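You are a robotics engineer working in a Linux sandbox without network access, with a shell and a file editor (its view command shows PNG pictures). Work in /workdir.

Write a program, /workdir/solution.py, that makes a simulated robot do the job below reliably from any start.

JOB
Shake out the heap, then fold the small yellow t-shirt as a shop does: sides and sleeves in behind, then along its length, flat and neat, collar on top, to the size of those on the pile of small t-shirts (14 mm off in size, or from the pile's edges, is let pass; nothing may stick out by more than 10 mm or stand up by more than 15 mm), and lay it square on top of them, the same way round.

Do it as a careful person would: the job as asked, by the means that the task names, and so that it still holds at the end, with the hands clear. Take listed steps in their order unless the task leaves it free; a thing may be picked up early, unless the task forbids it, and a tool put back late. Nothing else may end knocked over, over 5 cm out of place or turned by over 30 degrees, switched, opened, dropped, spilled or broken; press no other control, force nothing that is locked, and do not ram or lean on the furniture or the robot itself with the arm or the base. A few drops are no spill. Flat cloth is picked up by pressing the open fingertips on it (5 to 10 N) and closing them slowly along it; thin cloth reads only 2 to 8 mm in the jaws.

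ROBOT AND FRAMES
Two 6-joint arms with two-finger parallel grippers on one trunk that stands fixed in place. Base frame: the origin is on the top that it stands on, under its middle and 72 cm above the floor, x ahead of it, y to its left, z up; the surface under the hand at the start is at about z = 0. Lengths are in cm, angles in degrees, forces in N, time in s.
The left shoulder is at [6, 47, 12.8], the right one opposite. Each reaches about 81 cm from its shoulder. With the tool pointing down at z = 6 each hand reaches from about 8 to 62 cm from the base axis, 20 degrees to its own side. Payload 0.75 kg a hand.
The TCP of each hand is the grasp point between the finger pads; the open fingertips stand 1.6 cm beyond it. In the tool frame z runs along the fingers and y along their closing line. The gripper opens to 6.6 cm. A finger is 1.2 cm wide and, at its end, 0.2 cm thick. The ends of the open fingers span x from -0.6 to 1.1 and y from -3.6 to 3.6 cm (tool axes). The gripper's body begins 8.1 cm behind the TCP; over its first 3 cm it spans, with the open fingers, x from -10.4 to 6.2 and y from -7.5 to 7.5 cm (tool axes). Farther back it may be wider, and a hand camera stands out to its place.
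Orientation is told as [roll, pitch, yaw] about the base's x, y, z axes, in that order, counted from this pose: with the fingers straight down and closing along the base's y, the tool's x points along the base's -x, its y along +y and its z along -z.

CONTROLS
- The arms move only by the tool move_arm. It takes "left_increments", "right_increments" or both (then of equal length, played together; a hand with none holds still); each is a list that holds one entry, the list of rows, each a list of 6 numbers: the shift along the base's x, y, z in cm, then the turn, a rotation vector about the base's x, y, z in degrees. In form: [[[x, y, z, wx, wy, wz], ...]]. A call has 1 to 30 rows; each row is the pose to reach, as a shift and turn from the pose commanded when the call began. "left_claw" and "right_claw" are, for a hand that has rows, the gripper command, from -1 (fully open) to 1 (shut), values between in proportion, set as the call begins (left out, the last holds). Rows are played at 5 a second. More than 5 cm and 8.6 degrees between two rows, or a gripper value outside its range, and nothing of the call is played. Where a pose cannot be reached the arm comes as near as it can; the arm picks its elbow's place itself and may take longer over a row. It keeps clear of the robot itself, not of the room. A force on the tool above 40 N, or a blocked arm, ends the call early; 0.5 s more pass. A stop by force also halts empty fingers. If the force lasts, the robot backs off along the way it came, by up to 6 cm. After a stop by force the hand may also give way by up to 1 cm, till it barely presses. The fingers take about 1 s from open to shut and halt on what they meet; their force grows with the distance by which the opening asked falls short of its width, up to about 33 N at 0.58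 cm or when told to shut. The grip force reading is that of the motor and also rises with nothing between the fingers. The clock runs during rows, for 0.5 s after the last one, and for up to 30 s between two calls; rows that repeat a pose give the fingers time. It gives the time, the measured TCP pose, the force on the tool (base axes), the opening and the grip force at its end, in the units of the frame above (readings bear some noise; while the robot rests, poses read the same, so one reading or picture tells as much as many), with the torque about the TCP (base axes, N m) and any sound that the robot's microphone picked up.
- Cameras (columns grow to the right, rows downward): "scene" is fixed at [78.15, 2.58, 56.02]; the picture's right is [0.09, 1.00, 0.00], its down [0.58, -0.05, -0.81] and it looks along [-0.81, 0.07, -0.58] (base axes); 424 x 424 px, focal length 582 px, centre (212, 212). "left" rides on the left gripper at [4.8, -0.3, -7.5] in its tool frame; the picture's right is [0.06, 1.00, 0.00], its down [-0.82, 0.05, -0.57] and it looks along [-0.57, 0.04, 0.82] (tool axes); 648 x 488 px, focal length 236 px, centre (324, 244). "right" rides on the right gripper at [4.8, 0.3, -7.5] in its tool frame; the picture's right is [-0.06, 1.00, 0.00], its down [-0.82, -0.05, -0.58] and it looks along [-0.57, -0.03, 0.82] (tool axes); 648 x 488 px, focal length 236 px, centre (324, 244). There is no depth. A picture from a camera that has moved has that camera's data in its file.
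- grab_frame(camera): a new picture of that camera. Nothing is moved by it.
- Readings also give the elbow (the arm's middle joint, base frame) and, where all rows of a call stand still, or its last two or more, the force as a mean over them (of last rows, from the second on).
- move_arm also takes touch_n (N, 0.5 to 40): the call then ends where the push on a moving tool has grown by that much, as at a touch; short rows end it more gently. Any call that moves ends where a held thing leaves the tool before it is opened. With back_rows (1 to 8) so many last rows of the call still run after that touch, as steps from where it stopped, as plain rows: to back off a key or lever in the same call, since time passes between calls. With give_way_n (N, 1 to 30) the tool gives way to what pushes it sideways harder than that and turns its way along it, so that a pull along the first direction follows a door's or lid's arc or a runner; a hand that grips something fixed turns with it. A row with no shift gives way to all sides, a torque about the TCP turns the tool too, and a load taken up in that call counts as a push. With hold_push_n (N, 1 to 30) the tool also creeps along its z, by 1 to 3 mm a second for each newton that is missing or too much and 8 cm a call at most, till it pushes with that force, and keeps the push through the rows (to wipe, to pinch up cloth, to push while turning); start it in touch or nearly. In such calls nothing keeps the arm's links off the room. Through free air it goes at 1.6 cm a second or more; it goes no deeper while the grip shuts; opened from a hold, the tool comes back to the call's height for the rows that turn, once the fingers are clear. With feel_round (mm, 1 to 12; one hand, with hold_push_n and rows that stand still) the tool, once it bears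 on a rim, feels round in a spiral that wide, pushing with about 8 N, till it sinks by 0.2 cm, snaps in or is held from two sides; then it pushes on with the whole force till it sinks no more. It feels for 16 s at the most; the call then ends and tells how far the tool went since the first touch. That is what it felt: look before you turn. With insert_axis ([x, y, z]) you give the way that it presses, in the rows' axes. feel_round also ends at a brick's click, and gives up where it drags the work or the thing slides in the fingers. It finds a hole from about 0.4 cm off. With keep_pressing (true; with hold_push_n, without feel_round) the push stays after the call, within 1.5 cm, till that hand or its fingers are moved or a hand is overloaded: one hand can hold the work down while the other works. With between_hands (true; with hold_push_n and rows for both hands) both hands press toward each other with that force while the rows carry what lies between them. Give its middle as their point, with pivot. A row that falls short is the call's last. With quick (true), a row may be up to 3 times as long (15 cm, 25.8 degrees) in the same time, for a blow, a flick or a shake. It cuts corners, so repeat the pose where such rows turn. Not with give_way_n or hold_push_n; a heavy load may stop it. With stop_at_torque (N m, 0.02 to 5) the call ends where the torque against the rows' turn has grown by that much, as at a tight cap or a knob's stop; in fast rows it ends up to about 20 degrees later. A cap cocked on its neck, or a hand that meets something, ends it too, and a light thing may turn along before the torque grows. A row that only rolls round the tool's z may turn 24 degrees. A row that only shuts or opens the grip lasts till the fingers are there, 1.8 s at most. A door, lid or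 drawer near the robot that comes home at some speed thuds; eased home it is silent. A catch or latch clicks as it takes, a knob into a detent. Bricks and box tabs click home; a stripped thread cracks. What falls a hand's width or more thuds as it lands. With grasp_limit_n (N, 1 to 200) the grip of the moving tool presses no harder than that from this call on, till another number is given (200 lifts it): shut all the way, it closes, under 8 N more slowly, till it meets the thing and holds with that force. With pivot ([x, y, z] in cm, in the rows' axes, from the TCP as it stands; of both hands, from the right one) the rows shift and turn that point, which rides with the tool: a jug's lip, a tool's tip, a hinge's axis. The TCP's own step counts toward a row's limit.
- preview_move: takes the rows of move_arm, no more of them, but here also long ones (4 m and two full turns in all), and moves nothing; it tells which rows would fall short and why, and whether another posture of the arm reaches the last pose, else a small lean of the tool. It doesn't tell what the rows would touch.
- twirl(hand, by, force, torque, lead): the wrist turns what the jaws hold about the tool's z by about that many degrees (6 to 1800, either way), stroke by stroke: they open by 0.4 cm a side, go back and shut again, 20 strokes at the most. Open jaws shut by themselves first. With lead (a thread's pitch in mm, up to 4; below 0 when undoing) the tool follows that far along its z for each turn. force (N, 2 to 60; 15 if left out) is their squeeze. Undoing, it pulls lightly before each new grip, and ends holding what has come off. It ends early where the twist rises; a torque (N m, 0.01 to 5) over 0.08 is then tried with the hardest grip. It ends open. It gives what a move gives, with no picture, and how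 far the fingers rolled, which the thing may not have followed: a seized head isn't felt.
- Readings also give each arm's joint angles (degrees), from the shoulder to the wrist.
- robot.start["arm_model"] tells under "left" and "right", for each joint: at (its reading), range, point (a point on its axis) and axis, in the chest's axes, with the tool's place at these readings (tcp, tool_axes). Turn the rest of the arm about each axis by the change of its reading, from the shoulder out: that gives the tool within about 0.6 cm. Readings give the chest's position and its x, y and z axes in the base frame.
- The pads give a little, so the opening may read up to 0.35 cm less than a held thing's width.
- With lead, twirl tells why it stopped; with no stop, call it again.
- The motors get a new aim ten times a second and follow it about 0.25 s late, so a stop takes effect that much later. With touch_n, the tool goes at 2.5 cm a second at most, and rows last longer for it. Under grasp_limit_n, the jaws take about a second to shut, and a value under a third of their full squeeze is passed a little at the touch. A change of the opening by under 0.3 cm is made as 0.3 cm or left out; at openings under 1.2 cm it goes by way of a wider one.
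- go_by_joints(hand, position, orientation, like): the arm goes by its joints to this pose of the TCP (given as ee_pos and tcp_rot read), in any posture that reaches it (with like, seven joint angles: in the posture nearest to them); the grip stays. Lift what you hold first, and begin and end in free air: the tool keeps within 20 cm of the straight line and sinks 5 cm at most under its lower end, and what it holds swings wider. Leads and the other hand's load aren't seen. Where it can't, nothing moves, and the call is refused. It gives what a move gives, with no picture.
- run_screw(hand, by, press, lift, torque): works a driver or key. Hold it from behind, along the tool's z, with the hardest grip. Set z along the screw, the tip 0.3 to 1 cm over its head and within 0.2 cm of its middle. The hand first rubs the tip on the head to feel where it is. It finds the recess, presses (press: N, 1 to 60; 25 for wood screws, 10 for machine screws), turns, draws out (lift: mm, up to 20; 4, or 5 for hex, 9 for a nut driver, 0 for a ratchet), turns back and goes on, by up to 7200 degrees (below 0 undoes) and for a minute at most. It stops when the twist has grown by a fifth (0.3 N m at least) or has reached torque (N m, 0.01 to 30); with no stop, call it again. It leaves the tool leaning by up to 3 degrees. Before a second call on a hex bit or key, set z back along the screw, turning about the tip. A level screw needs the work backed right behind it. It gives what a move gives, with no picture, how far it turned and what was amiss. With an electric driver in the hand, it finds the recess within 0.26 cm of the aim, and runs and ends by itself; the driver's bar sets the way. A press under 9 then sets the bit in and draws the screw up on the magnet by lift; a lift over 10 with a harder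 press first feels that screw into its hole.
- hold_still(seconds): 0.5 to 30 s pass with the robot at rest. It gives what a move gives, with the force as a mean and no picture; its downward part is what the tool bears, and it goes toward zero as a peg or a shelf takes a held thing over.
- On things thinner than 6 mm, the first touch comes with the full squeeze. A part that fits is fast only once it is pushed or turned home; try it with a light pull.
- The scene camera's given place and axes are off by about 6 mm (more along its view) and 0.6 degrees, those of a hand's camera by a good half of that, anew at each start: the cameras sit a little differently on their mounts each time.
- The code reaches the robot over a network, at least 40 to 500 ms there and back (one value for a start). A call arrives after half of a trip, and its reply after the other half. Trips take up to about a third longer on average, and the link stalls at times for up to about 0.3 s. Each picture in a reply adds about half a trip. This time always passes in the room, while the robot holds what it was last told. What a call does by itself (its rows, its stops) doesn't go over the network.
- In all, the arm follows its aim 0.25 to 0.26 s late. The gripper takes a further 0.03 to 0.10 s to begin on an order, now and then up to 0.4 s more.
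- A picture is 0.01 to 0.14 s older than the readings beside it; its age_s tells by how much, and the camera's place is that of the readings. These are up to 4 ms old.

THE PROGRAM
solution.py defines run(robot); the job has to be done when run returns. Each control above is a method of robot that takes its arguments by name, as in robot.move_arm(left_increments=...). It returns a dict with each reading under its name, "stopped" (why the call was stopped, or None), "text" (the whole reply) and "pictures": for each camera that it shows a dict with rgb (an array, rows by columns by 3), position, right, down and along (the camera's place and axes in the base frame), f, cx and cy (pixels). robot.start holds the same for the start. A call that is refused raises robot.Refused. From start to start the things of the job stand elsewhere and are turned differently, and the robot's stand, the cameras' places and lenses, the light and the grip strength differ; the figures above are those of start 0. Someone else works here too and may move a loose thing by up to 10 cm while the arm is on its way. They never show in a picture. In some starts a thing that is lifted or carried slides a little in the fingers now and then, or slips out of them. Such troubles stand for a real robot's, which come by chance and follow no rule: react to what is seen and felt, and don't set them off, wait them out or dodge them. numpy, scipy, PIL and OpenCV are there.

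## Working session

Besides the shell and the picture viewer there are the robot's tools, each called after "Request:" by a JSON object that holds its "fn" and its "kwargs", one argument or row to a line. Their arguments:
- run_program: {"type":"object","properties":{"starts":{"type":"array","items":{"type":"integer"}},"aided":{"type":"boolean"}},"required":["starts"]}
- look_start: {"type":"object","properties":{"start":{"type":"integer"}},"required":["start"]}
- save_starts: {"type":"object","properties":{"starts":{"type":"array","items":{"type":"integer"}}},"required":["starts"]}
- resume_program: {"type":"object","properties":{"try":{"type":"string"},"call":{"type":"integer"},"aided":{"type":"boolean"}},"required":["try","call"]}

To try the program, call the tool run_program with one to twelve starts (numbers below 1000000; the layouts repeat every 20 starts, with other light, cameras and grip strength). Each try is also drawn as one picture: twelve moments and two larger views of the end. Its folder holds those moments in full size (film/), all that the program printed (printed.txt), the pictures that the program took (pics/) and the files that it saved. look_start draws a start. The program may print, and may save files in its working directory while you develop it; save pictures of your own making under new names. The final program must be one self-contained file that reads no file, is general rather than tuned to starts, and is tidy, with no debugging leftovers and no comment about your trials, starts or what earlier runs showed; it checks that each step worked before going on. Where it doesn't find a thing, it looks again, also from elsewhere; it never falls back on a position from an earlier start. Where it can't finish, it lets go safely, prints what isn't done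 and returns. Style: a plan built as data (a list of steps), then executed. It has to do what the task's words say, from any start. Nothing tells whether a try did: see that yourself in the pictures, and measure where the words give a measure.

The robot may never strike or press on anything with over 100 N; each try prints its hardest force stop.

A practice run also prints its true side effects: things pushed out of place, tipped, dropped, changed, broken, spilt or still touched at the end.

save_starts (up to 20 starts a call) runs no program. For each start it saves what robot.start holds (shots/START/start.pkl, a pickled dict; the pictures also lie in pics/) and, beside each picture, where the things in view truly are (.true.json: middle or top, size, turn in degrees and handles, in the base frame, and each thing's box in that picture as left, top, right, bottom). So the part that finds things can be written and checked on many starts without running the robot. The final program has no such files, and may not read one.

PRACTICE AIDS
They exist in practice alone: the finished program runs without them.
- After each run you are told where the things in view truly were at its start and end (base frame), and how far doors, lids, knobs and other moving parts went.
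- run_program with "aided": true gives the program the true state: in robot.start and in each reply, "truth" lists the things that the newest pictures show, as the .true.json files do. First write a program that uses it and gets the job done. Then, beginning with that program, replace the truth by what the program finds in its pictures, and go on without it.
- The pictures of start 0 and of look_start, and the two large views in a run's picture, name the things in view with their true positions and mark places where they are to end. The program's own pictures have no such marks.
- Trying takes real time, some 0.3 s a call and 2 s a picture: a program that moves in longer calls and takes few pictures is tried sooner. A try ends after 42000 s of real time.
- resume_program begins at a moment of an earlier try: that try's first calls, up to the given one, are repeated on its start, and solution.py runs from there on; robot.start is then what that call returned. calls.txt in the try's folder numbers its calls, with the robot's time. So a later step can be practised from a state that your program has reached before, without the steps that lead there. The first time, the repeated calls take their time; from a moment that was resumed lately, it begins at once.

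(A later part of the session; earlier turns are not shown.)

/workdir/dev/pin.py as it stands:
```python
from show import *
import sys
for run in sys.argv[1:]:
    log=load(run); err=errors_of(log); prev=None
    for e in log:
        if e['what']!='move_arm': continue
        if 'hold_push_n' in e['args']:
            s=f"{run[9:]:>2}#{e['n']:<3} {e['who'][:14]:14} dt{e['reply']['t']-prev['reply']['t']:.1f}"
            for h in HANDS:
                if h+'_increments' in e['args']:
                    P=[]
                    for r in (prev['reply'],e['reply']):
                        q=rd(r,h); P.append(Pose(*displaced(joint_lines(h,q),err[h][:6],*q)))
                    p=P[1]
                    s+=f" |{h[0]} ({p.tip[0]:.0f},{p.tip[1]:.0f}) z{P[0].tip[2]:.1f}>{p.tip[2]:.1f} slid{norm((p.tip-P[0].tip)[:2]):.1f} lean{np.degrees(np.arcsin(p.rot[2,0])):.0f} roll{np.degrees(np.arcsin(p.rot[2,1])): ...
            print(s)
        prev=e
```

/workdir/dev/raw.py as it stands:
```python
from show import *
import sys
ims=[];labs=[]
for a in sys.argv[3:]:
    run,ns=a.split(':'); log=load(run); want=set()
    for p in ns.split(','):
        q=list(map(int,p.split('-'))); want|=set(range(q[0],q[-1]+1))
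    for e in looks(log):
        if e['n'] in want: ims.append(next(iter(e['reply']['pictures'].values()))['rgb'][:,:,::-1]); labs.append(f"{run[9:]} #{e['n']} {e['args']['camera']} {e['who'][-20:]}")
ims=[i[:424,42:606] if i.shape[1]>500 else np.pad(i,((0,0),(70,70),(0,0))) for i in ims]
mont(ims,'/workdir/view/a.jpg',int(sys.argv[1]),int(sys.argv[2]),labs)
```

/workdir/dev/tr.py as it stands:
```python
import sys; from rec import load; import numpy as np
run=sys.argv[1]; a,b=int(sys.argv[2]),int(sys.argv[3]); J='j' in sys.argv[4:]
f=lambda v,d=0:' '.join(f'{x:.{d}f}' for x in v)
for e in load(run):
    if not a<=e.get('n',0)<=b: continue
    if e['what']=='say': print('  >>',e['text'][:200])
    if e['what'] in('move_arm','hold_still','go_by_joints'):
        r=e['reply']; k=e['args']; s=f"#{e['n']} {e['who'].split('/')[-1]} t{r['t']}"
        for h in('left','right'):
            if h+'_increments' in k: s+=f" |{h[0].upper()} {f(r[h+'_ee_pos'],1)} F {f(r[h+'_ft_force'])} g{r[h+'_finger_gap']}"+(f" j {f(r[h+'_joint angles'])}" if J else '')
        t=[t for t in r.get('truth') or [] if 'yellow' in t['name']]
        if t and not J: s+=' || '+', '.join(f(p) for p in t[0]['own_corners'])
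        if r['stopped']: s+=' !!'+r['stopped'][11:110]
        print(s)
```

View /workdir/view/a.jpg

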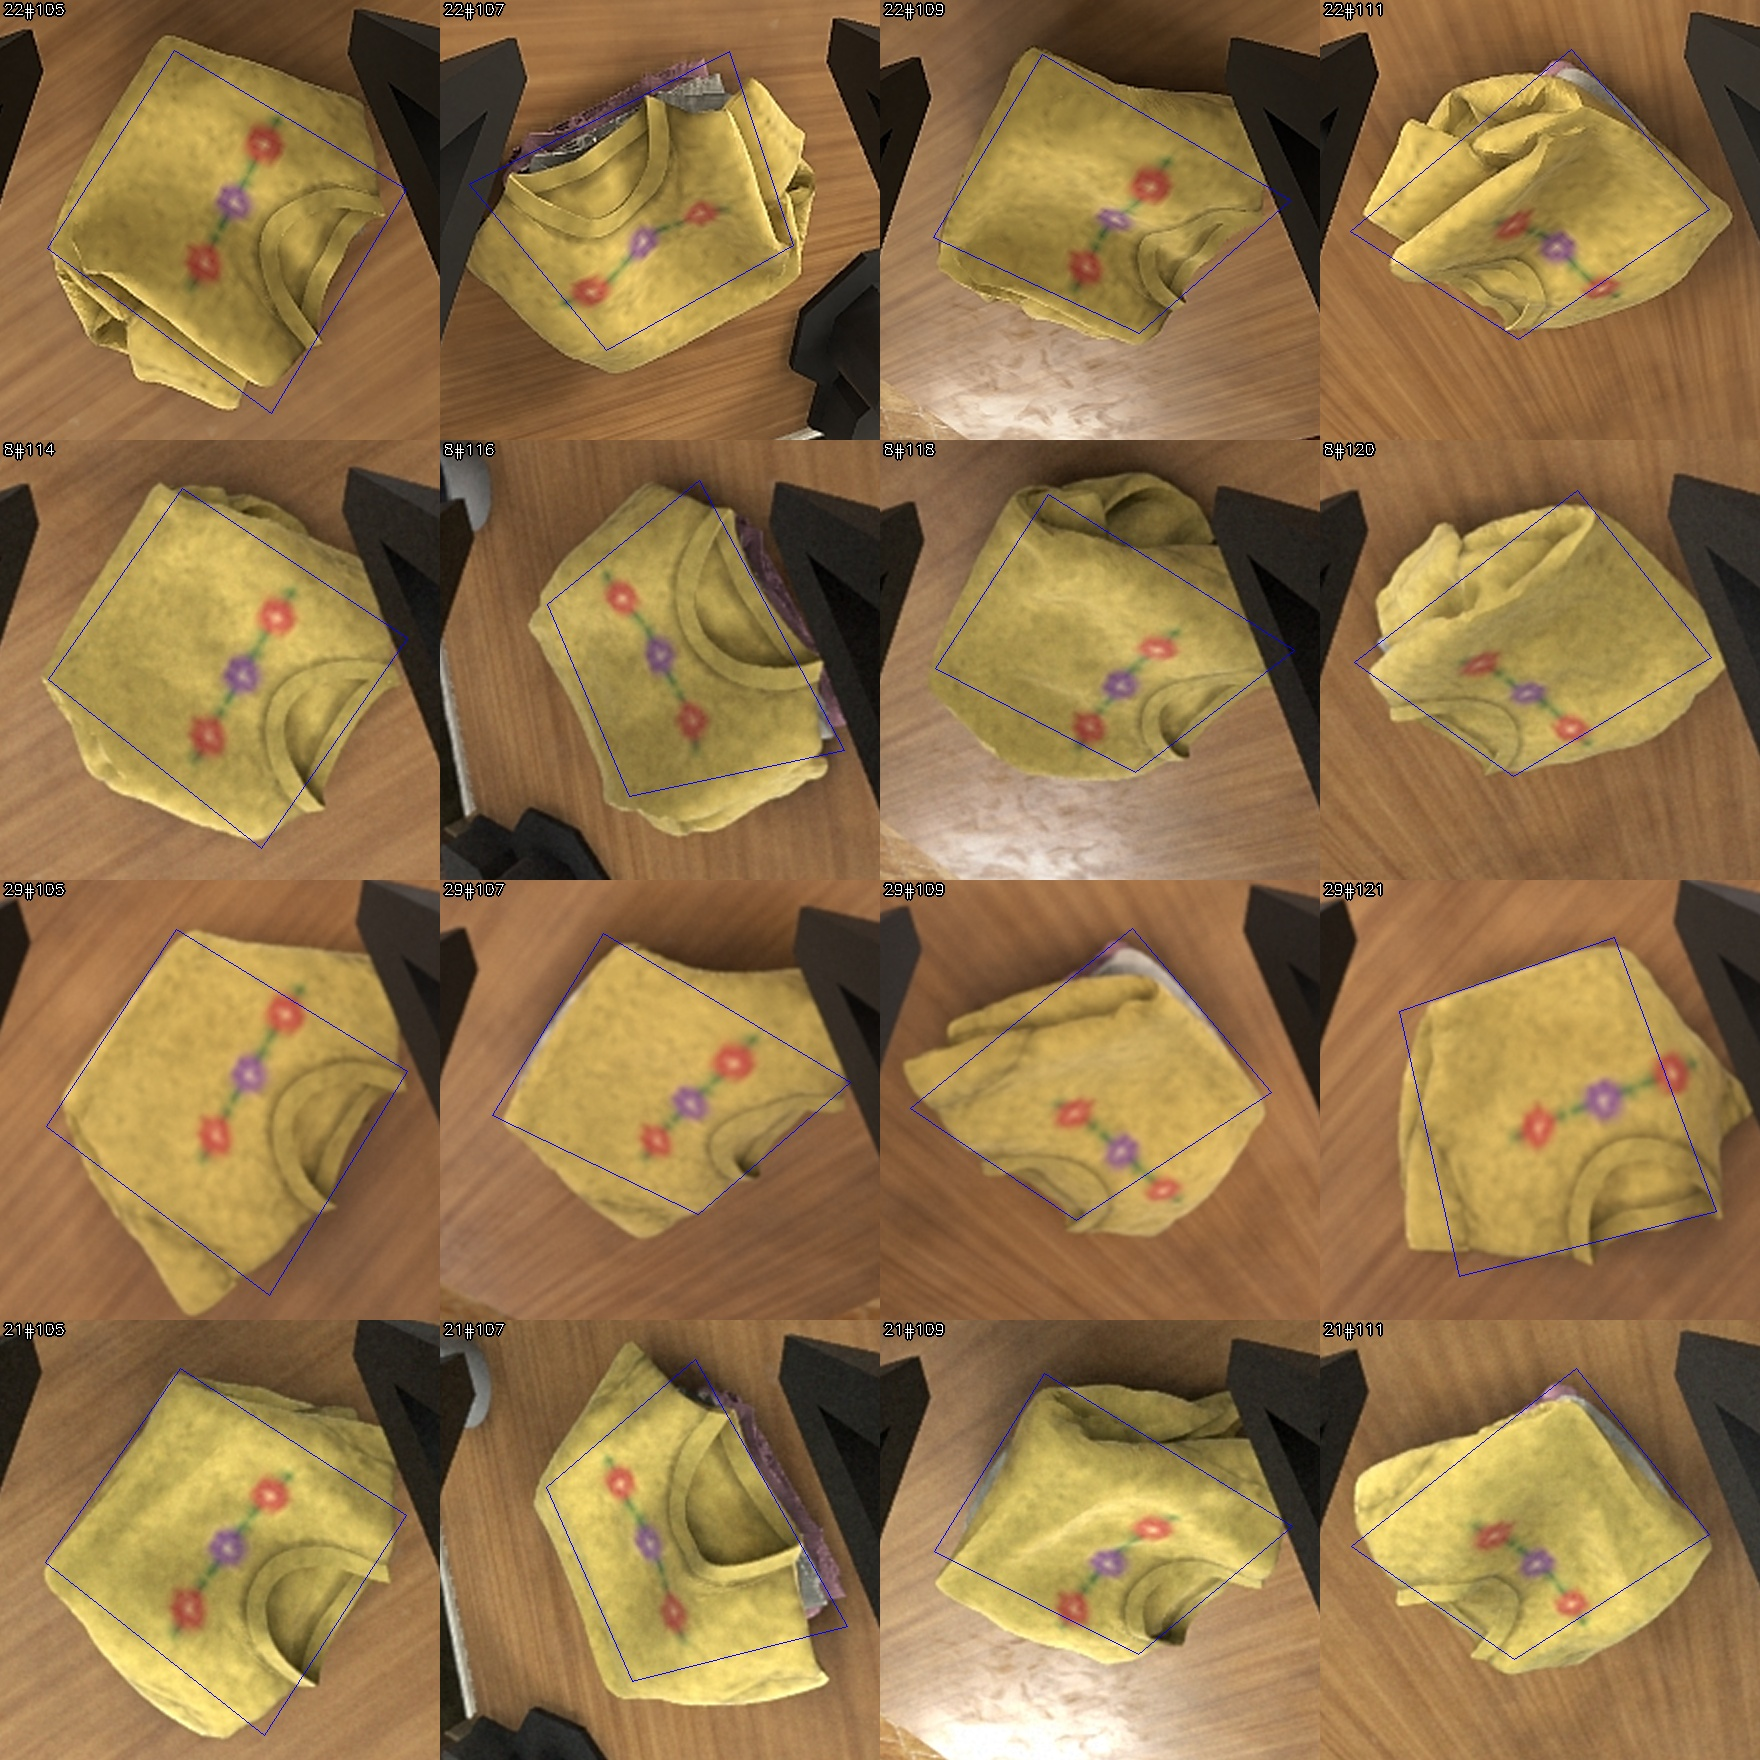

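```bash
cd /workdir/dev; for n in 22 8 29 21 30 18; do grep -B7 -A0 "stock lift" ../runs/011_start$n/trace.txt | grep '^#\|>>' | cut -c1-80 | tr '\n' ' '; grep "off lay\|piles\|push" ../runs/011_start$n/trace.txt | grep '>>' | cut -c1-200; done; python3 pin.py 011_start22 011_start8 011_start29 011_start21 011_start30 011_start18 011_start11 011_start37; python3 tr.py 011_start29 85 100;  python3 tr.py 011_start22 85 100
```

```text
#95 carry/go {} t=139.3 real=5194 #96 look {'camera': 'scene'} t=None real=5202 #97 look {'camera': 'right'} t=None real=5212   >> stock lift [[-0.1, 0.2, -0.1], [-0.5, 0.6, -0.2]]   >> piles home [([33.8, -41.1, 3.0], -75.0), ([34.1, -41.3, 1.0], -77.0)]
  >> push right [ 33.8 -41.1   0. ] 15 to [ 30. -18.   0.] 20 risk 0.36 lean 22
  >> pushed [ 0.2 -1.3 -0.6]
  >> piles near [([28.1, -20.8, 3.0], -67.0), ([28.5, -20.6, 1.0], -67.0)]
  >> off lay [([18.9, -17.5, 6.0], [0.2, 0.0, 0.3], [-26.0, 20.0], 0.62), ([24.0, -30.0, 6.8], [0.1, -0.1, 1.1], [-27.0, -12.0], 0.3)]
  >> piles laid [([28.1, -20.8, 3.0], -67.0), ([28.5, -20.6, 1.0], -67.0)]
  >> push right [ 28.1 -20.8   0. ] 23 to [ 33.8 -41.1   0. ] 15 risk 0.14 lean 22
  >> pushed [-0.3  0.6 -0.6]
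  >> did push
  >> piles back [([34.2, -40.8, 3.0], -72.0), ([34.6, -40.3, 1.0], -73.0)]
#104 carry/go {} t=136.0 real=4573 #105 look {'camera': 'scene'} t=None real=4575 #106 look {'camera': 'right'} t=None real=4579   >> stock lift [[0.3, 0.6, -0.2], [-0.2, 0.4, -0.4]]   >> piles home [([30.1, -40.9, 3.0], -78.0), ([30.5, -41.1, 1.0], -79.0)]
  >> push right [ 30.1 -40.9   0. ] 12 to [ 31. -16.   0.] 17 risk 0.72 lean 22
  >> pushed [-0.2 -0.2 -0.1]
  >> piles near [([26.5, -18.2, 3.0], -69.0), ([26.8, -18.0, 1.0], -70.0)]
  >> push right [ 26.5 -18.2   0. ] 21 to [ 30. -17.   0.] 21 risk 0.09 lean 22
  >> pushed [-0.3 -0.2 -0.4]
  >> piles near [([28.5, -17.2, 3.0], -68.0), ([28.6, -17.1, 1.0], -69.0)]
  >> off lay [([18.9, -14.0, 6.0], [-0.2, -0.2, 0.3], [-26.0, 12.0], 0.34), ([24.4, -26.7, 6.5], [0.2, -0.6, 0.8], [-23.0, -11.0], 0.2)]
  >> piles laid [([28.5, -17.2, 3.0], -68.0), ([28.6, -17.1, 1.0], -69.0)]
  >> push right [ 28.5 -17.2   0. ] 22 to [ 30.1 -40.9   0. ] 12 risk 0.57 lean 22
  >> pushed [ 0.   0.  -0.2]
  >> did push
  >> piles back [([31.1, -40.6, 3.0], -74.0), ([31.2, -40.5, 1.0], -76.0)]
#95 carry/go {} t=146.8 real=4881 #96 look {'camera': 'scene'} t=None real=4898 #97 look {'camera': 'right'} t=None real=4922   >> stock lift [[-0.5, -0.2, -0.2], [-0.3, 0.9, -0.7]]   >> piles home [([31.1, -24.8, 3.0], -127.0), ([31.2, -25.2, 1.0], -128.0)]
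  >> push right [ 31.1 -24.8   0. ] -37 to [ 33. -15.   0.] 8 risk 1.13 lean 22
  >> pushed [-0.4 -0.2 -0.4]
  >> piles near [([32.9, -15.2, 3.0], -84.0), ([33.2, -15.0, 1.0], -83.0)]
  >> off lay [([24.6, -9.9, 5.2], [-0.3, -0.1, -0.5], [-15.0, 17.0], 0.3), ([26.0, -22.3, 6.9], [-0.2, -0.1, 1.2], [-20.0, -12.0], 0.19)]
  >> piles laid [([32.9, -15.2, 3.0], -83.0), ([33.2, -15.0, 1.0], -83.0)]
  >> push right [ 32.9 -15.2   0. ] 7 to [ 31.1 -24.8   0. ] -37 risk 1.13 lean 8
  >> pushed [-0.1  0.2 -0.6]
  >> did push
  >> piles back [([30.8, -26.4, 3.0], -121.0), ([30.5, -25.7, 1.0], -120.0)]
#95 carry/go {} t=144.1 real=4860 #96 look {'camera': 'scene'} t=None real=4866 #97 look {'camera': 'right'} t=None real=4875   >> stock lift [[-0.2, 0.2, -0.3], [-0.5, 0.6, -0.4]]   >> piles home [([27.6, -42.1, 3.0], -107.0), ([27.8, -42.4, 1.0], -108.0)]
  >> push right [ 27.6 -42.1   0. ] -17 to [ 31. -15.   0.] 18 risk 0.33 lean 22
  >> pushed [-0.7  0.  -0.3]
  >> piles near [([27.8, -16.4, 3.0], -68.0), ([28.2, -16.5, 1.0], -69.0)]
  >> off lay [([18.6, -12.5, 5.9], [0.2, 0.3, 0.2], [-19.0, 9.0], 0.35), ([23.6, -25.7, 6.6], [0.1, -0.2, 0.9], [-10.0, -16.0], 0.2)]
  >> piles laid [([27.8, -16.4, 3.0], -68.0), ([28.2, -16.5, 1.0], -69.0)]
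  >> push right [ 27.8 -16.4   0. ] 22 to [ 27.6 -42.1   0. ] -17 risk 0.38 lean 22
  >> pushed [-0.   0.  -0.5]
  >> did push
  >> piles back [([27.4, -42.4, 3.0], -111.0), ([28.0, -42.2, 1.0], -111.0)]
#95 carry/go {} t=128.7 real=4755 #96 look {'camera': 'scene'} t=None real=4758 #97 look {'camera': 'right'} t=None real=4764   >> stock lift [[0.2, 0.5, -0.1], [-0.0, 0.4, -0.5]]   >> piles home [([36.2, -32.7, 3.0], -53.0), ([36.6, -32.8, 1.0], -55.0)]
  >> push right [ 36.2 -32.7   0. ] 37 to [ 30. -17.   0.] 22 risk 0.35 lean 22
  >> pushed [ 0.1 -0.1 -0.6]
  >> piles near [([28.0, -18.4, 3.0], -62.0), ([28.4, -18.4, 1.0], -63.0)]
  >> off lay [([18.9, -15.7, 5.7], [0.5, 0.3, 0.0], [-13.0, 16.0], 0.3), ([24.4, -28.2, 6.5], [-0.2, -0.5, 0.8], [-14.0, -8.0], 0.2)]
  >> piles laid [([28.0, -18.4, 3.0], -62.0), ([28.4, -18.4, 1.0], -63.0)]
  >> push right [ 28.  -18.4   0. ] 28 to [ 36.2 -32.7   0. ] 37 risk 0.14 lean 22
  >> pushed [-0.3 -0.1 -0.5]
  >> did push
  >> piles back [([35.7, -32.8, 3.0], -59.0), ([35.8, -31.9, 1.0], -60.0)]
#95 carry/go {} t=151.8 real=4819 #96 look {'camera': 'scene'} t=None real=4830 #97 look {'camera': 'right'} t=None real=4850   >> stock lift [[-0.1, 0.1, -0.1], [-0.2, 0.2, -0.3]]   >> piles home [([34.7, -31.8, 3.0], -89.0), ([35.1, -32.0, 1.0], -90.0)]
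  >> push right [ 34.7 -31.8   0. ] 1 to [ 31. -17.   0.] 16 risk 0.25 lean 22
  >> pushed [-0.3 -0.7 -0.4]
  >> piles near [([32.3, -17.4, 3.0], -69.0), ([32.7, -17.4, 1.0], -70.0)]
  >> off lay [([23.1, -13.4, 6.0], [0.1, 0.3, 0.3], [-26.0, 12.0], 0.4), ([27.7, -26.5, 6.6], [-0.1, -0.1, 0.9], [-23.0, -11.0], 0.32)]
  >> piles laid [([32.3, -17.4, 3.0], -69.0), ([32.7, -17.4, 1.0], -70.0)]
  >> push right [ 32.3 -17.4   0. ] 21 to [ 34.7 -31.8   0. ] 1 risk 0.34 lean 22
  >> pushed [-0.4 -0.3 -0.5]
  >> did push
  >> piles back [([33.9, -31.5, 3.0], -96.0), ([34.6, -30.8, 1.0], -95.0)]
22#17  fling/take     dt6.0 |l (40,15) z0.5>0.5 slid0.3 lean-0 roll-2 Fz11>11 g0.65 |r (34,-5) z0.3>-0.0 slid0.0 lean-0 roll-0 Fz6>11 g0.19
22#33  fling/take     dt6.0 |l (20,15) z0.3>0.3 slid0.4 lean1 roll-0 Fz12>10 g0.65 |r (21,-8) z0.2>0.2 slid0.4 lean1 roll1 Fz12>10 g0.51
22#45  tuck_under/tak dt6.0 |l (46,1) z0.7>0.7 slid0.3 lean21 roll-1 Fz10>11 g0.38 |r (15,-4) z0.3>0.2 slid0.3 lean0 roll1 Fz5>12 g0.41
22#59  tuck_under/tak dt6.1 |l (43,12) z0.6>0.3 slid0.2 lean0 roll-0 Fz4>12 g0.35 |r (12,6) z0.2>0.2 slid0.2 lean0 roll1 Fz6>12 g0.43
22#94  take           dt6.0 |l (28,8) z1.1>1.0 slid0.5 lean31 roll1 Fz5>10 g0.65 |r (30,-2) z0.5>0.3 slid0.2 lean-1 roll1 Fz7>11 g0.32
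 8#17  fling/take     dt5.9 |l (37,16) z0.3>0.2 slid0.2 lean0 roll0 Fz10>10 g0.4 |r (41,-3) z0.2>0.1 slid0.4 lean-0 roll1 Fz5>10 g0.41
 8#33  fling/take     dt6.0 |l (20,14) z0.4>0.4 slid0.4 lean0 roll-0 Fz9>12 g0.52 |r (23,-10) z0.0>-0.1 slid0.4 lean1 roll0 Fz4>11 g0.63
 8#45  tuck_under/tak dt6.0 |l (47,1) z0.7>0.6 slid0.4 lean21 roll-1 Fz6>11 g0.38 |r (15,-4) z0.0>-0.1 slid0.3 lean1 roll1 Fz4>10 g0.47
 8#59  tuck_under/tak dt6.0 |l (42,12) z0.3>0.3 slid0.2 lean0 roll-1 Fz8>11 g0.31 |r (11,6) z0.1>-0.3 slid0.2 lean0 roll1 Fz4>12 g0.43
 8#103 take           dt2.2 |l (27,9) z0.9>0.9 slid0.4 lean31 roll-1 Fz9>11 g0.34 |r (30,-3) z0.2>0.1 slid0.3 lean0 roll1 Fz5>11 g0.22
29#17  fling/take     dt2.8 |l (39,15) z0.4>0.3 slid0.2 lean-0 roll-1 Fz8>9 g0.3 |r (37,-4) z0.2>0.2 slid0.3 lean1 roll-1 Fz6>11 g0.27
29#33  fling/take     dt6.2 |l (20,16) z0.3>0.3 slid0.3 lean0 roll-0 Fz8>11 g0.3 |r (23,-7) z0.3>0.3 slid0.5 lean1 roll0 Fz6>12 g0.22
29#45  tuck_under/tak dt6.2 |l (46,1) z0.6>0.5 slid0.4 lean11 roll-1 Fz4>11 g0.35 |r (15,-3) z0.2>0.2 slid0.4 lean1 roll-0 Fz6>11 g0.24
29#59  tuck_under/tak dt6.2 |l (42,12) z0.3>0.3 slid0.2 lean0 roll-1 Fz8>11 g0.38 |r (11,6) z0.2>0.2 slid0.1 lean0 roll-1 Fz6>11 g0.38
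29#94  take           dt2.0 |l (27,8) z0.8>0.7 slid0.1 lean21 roll0 Fz10>13 g0.32 |r (29,-1) z0.6>0.5 slid0.2 lean-21 roll-0 Fz5>11 g0.22
21#17  fling/take     dt6.1 |l (45,3) z0.6>0.5 slid0.6 lean11 roll-0 Fz5>11 g0.3 |r (25,8) z0.3>0.3 slid0.3 lean10 roll1 Fz6>13 g0.44
21#33  fling/take     dt6.2 |l (20,13) z0.3>0.3 slid0.4 lean0 roll-1 Fz10>12 g0.54 |r (23,-10) z0.2>0.2 slid0.1 lean0 roll-0 Fz12>11 g0.3
21#45  tuck_under/tak dt6.1 |l (46,1) z0.5>0.5 slid0.3 lean11 roll-1 Fz6>12 g0.38 |r (15,-4) z0.3>0.3 slid0.5 lean0 roll-0 Fz10>12 g0.26
21#59  tuck_under/tak dt2.4 |l (42,12) z0.3>0.3 slid0.2 lean0 roll-1 Fz11>9 g0.34 |r (12,6) z0.3>0.3 slid0.9 lean0 roll-0 Fz12>12 g0.28
21#94  take           dt6.1 |l (25,8) z0.8>0.8 slid0.3 lean21 roll0 Fz9>11 g0.37 |r (28,-2) z0.6>0.5 slid0.2 lean-21 roll0 Fz8>11 g0.4
30#17  fling/take     dt6.0 |l (44,9) z0.4>0.4 slid0.2 lean1 roll-1 Fz9>12 g0.53 |r (26,-0) z0.2>0.1 slid0.3 lean1 roll0 Fz5>11 g0.26
30#33  fling/take     dt6.0 |l (21,14) z0.4>0.4 slid0.4 lean1 roll-0 Fz11>10 g0.4 |r (22,-9) z0.2>0.2 slid0.3 lean1 roll0 Fz5>12 g0.26
30#45  tuck_under/tak dt6.0 |l (47,2) z0.7>0.6 slid0.5 lean21 roll-2 Fz4>13 g0.4 |r (15,-3) z0.3>0.2 slid0.3 lean0 roll1 Fz7>13 g0.4
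30#59  tuck_under/tak dt6.0 |l (42,12) z0.3>0.3 slid0.2 lean0 roll-1 Fz9>11 g0.43 |r (12,6) z0.3>0.3 slid0.2 lean0 roll1 Fz8>12 g0.33
30#94  take           dt2.0 |l (28,10) z0.9>0.9 slid0.4 lean31 roll-1 Fz11>12 g0.33 |r (30,-3) z0.4>0.4 slid0.4 lean0 roll0 Fz9>12 g0.2
18#17  fling/take     dt2.2 |l (40,15) z0.3>0.3 slid0.1 lean-0 roll-1 Fz10>12 g0.29 |r (36,-5) z0.2>0.2 slid0.4 lean0 roll-0 Fz7>12 g0.25
18#33  fling/take     dt6.2 |l (20,14) z0.4>0.4 slid0.5 lean0 roll-1 Fz12>13 g0.22 |r (23,-9) z0.4>0.3 slid0.5 lean1 roll-0 Fz7>10 g0.29
18#45  tuck_under/tak dt2.3 |l (46,2) z0.4>0.5 slid0.4 lean11 roll-1 Fz7>12 g0.29 |r (16,-3) z0.4>0.4 slid0.3 lean1 roll-0 Fz8>12 g0.22
18#59  tuck_under/tak dt6.3 |l (42,12) z0.3>0.3 slid0.1 lean0 roll-0 Fz7>11 g0.36 |r (13,6) z0.4>0.3 slid0.4 lean0 roll-1 Fz9>11 g0.29
18#94  take           dt6.3 |l (28,7) z0.9>0.8 slid0.2 lean21 roll0 Fz9>13 g0.43 |r (31,-2) z0.6>0.5 slid0.3 lean-21 roll1 Fz6>10 g0.32
11#17  fling/take     dt1.9 |l (41,14) z0.3>0.2 slid0.2 lean-0 roll-1 Fz10>13 g0.35 |r (33,-4) z0.2>-0.0 slid0.3 lean1 roll-0 Fz4>12 g0.28
11#33  fling/take     dt6.2 |l (20,14) z0.3>0.3 slid0.4 lean0 roll-0 Fz9>12 g0.42 |r (22,-9) z0.1>0.1 slid0.3 lean1 roll0 Fz7>11 g0.45
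11#45  tuck_under/tak dt6.3 |l (46,2) z0.8>0.3 slid0.4 lean11 roll-1 Fz4>12 g0.0 |r (15,-3) z0.2>0.1 slid0.3 lean0 roll-0 Fz6>10 g0.2
11#54  tuck_under/tak dt2.3 |l (46,2) z0.7>0.4 slid0.4 lean11 roll-1 Fz5>10 g0.33 |r (15,-4) z0.2>0.1 slid0.4 lean0 roll-0 Fz5>12 g0.25
11#68  tuck_under/tak dt2.2 |l (43,11) z0.2>0.2 slid0.2 lean0 roll-1 Fz4>12 g0.33 |r (12,8) z0.1>0.1 slid0.4 lean1 roll-0 Fz4>12 g0.25
11#103 take           dt6.2 |l (27,8) z0.8>0.7 slid0.1 lean21 roll-0 Fz9>11 g0.38 |r (29,-3) z0.4>0.3 slid0.3 lean-11 roll0 Fz6>12 g0.5
37#17  fling/take     dt6.0 |l (43,11) z0.5>0.4 slid0.3 lean-10 roll-1 Fz8>10 g0.35 |r (30,-1) z0.5>0.5 slid0.7 lean1 roll0 Fz8>11 g0.35
37#34  fling/take     dt6.0 |l (22,15) z0.2>0.2 slid0.4 lean1 roll-0 Fz9>10 g0.43 |r (24,-9) z0.4>0.4 slid0.2 lean0 roll-0 Fz7>10 g0.0
37#43  fling/take     dt2.0 |l (45,24) z0.1>0.1 slid0.1 lean-0 roll0 Fz9>13 g0.23 |r (45,-14) z0.4>0.3 slid0.1 lean1 roll-1 Fz5>12 g0.31
37#56  fling/take     dt6.0 |l (22,14) z0.2>0.2 slid0.3 lean0 roll-1 Fz12>12 g0.47 |r (24,-9) z0.3>0.3 slid0.4 lean1 roll-0 Fz10>11 g0.23
37#68  tuck_under/tak dt6.0 |l (46,1) z0.6>0.5 slid0.4 lean11 roll-1 Fz5>10 g0.39 |r (14,-3) z0.4>0.4 slid0.1 lean0 roll1 Fz11>11 g0.43
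37#82  tuck_under/tak dt6.0 |l (41,14) z0.3>0.3 slid0.0 lean0 roll-0 Fz8>10 g0.39 |r (11,6) z0.5>0.4 slid0.2 lean0 roll1 Fz6>11 g0.39
37#118 take           dt2.0 |l (27,10) z0.7>0.7 slid0.2 lean20 roll-1 Fz10>13 g0.31 |r (30,-2) z1.0>0.7 slid0.3 lean-19 roll1 Fz4>13 g0.31
#85 look_round t131.8 |R 17.9 -16.6 19.3 F 0 0 -3 g6.59 || 10 3 0, 13 -3 0, 35 6 0, 35 11 0
#87 park t134.4 |L 27.0 29.5 43.0 F -1 0 -2 g6.59 |R 26.6 -20.1 41.2 F -6 -4 -10 g6.59 || 10 3 0, 13 -3 0, 35 6 0, 35 11 0
  >> strip 0.06320362472888547 35.28598107498647
#90 go t138.5 |L 26.5 10.5 7.9 F 1 -0 4 g3.21 |R 29.2 -1.4 6.2 F 0 -1 5 g3.21 || 10 3 0, 13 -3 0, 35 6 0, 35 11 0
  >> aim left [26.5  9.7  0. ] [ 0.2 -0.3  0. ] 0.07
  >> aim right [29.6 -1.8  0. ] [0. 0. 0.] 0.0
#93 take t140.8 |L 26.6 9.7 1.9 F 0 1 10 g3.21 |R 29.4 -1.2 2.3 F 1 0 5 g3.21 || 10 3 0, 13 -3 0, 35 6 0, 35 11 0
#94 take t142.8 |L 26.6 9.6 1.8 F -3 4 13 g0.32 |R 29.5 -1.1 2.2 F -4 -8 11 g0.22 || 11 4 0, 14 -3 0, 35 6 0, 35 11 0
#95 go t146.8 |L 39.6 -7.0 21.1 F -9 15 -7 g0.3 |R 41.3 -18.9 21.3 F 14 11 3 g0.19 || 36 -8 4, 39 -24 4, 41 -20 5, 41 -8 4
  >> stock lift [[-0.5, -0.2, -0.2], [-0.3, 0.9, -0.7]]
#98 go t150.3 |L 24.4 -8.7 6.3 F 5 -22 -1 g0.3 |R 25.1 -22.3 8.3 F 4 15 -3 g0.19 || 35 -7 4, 39 -23 3, 40 -19 4, 39 -8 4
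  >> off lay [([24.6, -9.9, 5.2], [-0.3, -0.1, -0.5], [-15.0, 17.0], 0.3), ([26.0, -22.3, 6.9], [-0.2, -0.1, 1.2], [-20.0, -12.0], 0.19)]
#100 let_go t152.7 |L 23.0 -6.9 14.5 F 1 -3 -5 g2.81 |R 23.9 -24.1 17.2 F 1 1 -5 g2.78 || 35 -7 4, 39 -23 3, 40 -20 4, 39 -8 4
  >> folded length
#85 look_round t122.1 |R 15.5 -26.2 19.3 F 6 8 3 g6.59 || 12 4 0, 14 -1 0, 38 -1 0, 37 8 0
#87 park t124.0 |L 27.2 28.6 43.5 F -1 1 -0 g6.59 |R 27.9 -20.4 41.2 F -8 -6 -13 g6.59 || 12 4 0, 14 -1 0, 38 -1 0, 37 8 0
  >> strip -0.22460813107385164 34.65285968986044
#90 go t127.5 |L 28.2 10.1 8.1 F -3 4 3 g4.19 |R 30.8 -2.4 5.5 F 1 3 5 g4.21 || 12 4 0, 14 -1 0, 38 -1 0, 37 8 0
  >> aim left [27.7  9.9  0. ] [ 0.  -0.3  0. ] 0.07
  >> aim right [30.2 -2.6  0. ] [0. 0. 0.] 0.06
#93 take t129.4 |L 28.4 9.6 2.6 F 1 -1 5 g4.19 |R 30.3 -2.0 2.1 F 2 3 7 g4.21 || 12 4 0, 14 -1 0, 38 -1 0, 37 8 0
#94 take t135.4 |L 28.6 9.2 2.4 F -2 4 10 g0.65 |R 30.4 -1.8 1.9 F 3 1 11 g0.32 || 14 5 0, 15 -1 0, 37 -1 0, 36 8 0
#95 go t139.3 |L 32.9 -10.6 21.5 F -3 7 -0 g0.62 |R 38.2 -22.5 21.6 F 12 10 4 g0.3 || 32 -11 5, 34 -26 5, 38 -25 5, 34 -15 7
  >> stock lift [[-0.1, 0.2, -0.1], [-0.5, 0.6, -0.2]]
#98 go t142.2 |L 18.4 -17.0 7.0 F 1 15 0 g0.62 |R 23.1 -29.8 8.2 F 3 9 1 g0.3 || 29 -11 4, 34 -26 4, 37 -26 4, 31 -17 5
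  >> off lay [([18.9, -17.5, 6.0], [0.2, 0.0, 0.3], [-26.0, 20.0], 0.62), ([24.0, -30.0, 6.8], [0.1, -0.1, 1.1], [-27.0, -12.0], 0.3)]
#100 let_go t144.2 |L 14.0 -15.8 13.6 F 0 -3 -6 g2.81 |R 18.4 -32.8 16.5 F 1 0 -6 g2.78 || 29 -10 3, 34 -26 4, 37 -26 4, 30 -16 5
  >> folded length
```

```bash
cd /workdir/dev; python3 raw.py 3 600 011_start22:96,97,99 011_start29:96,97,99 011_start8:105,106,108 011_start18:96,97,99
```

```text
(no output)
```

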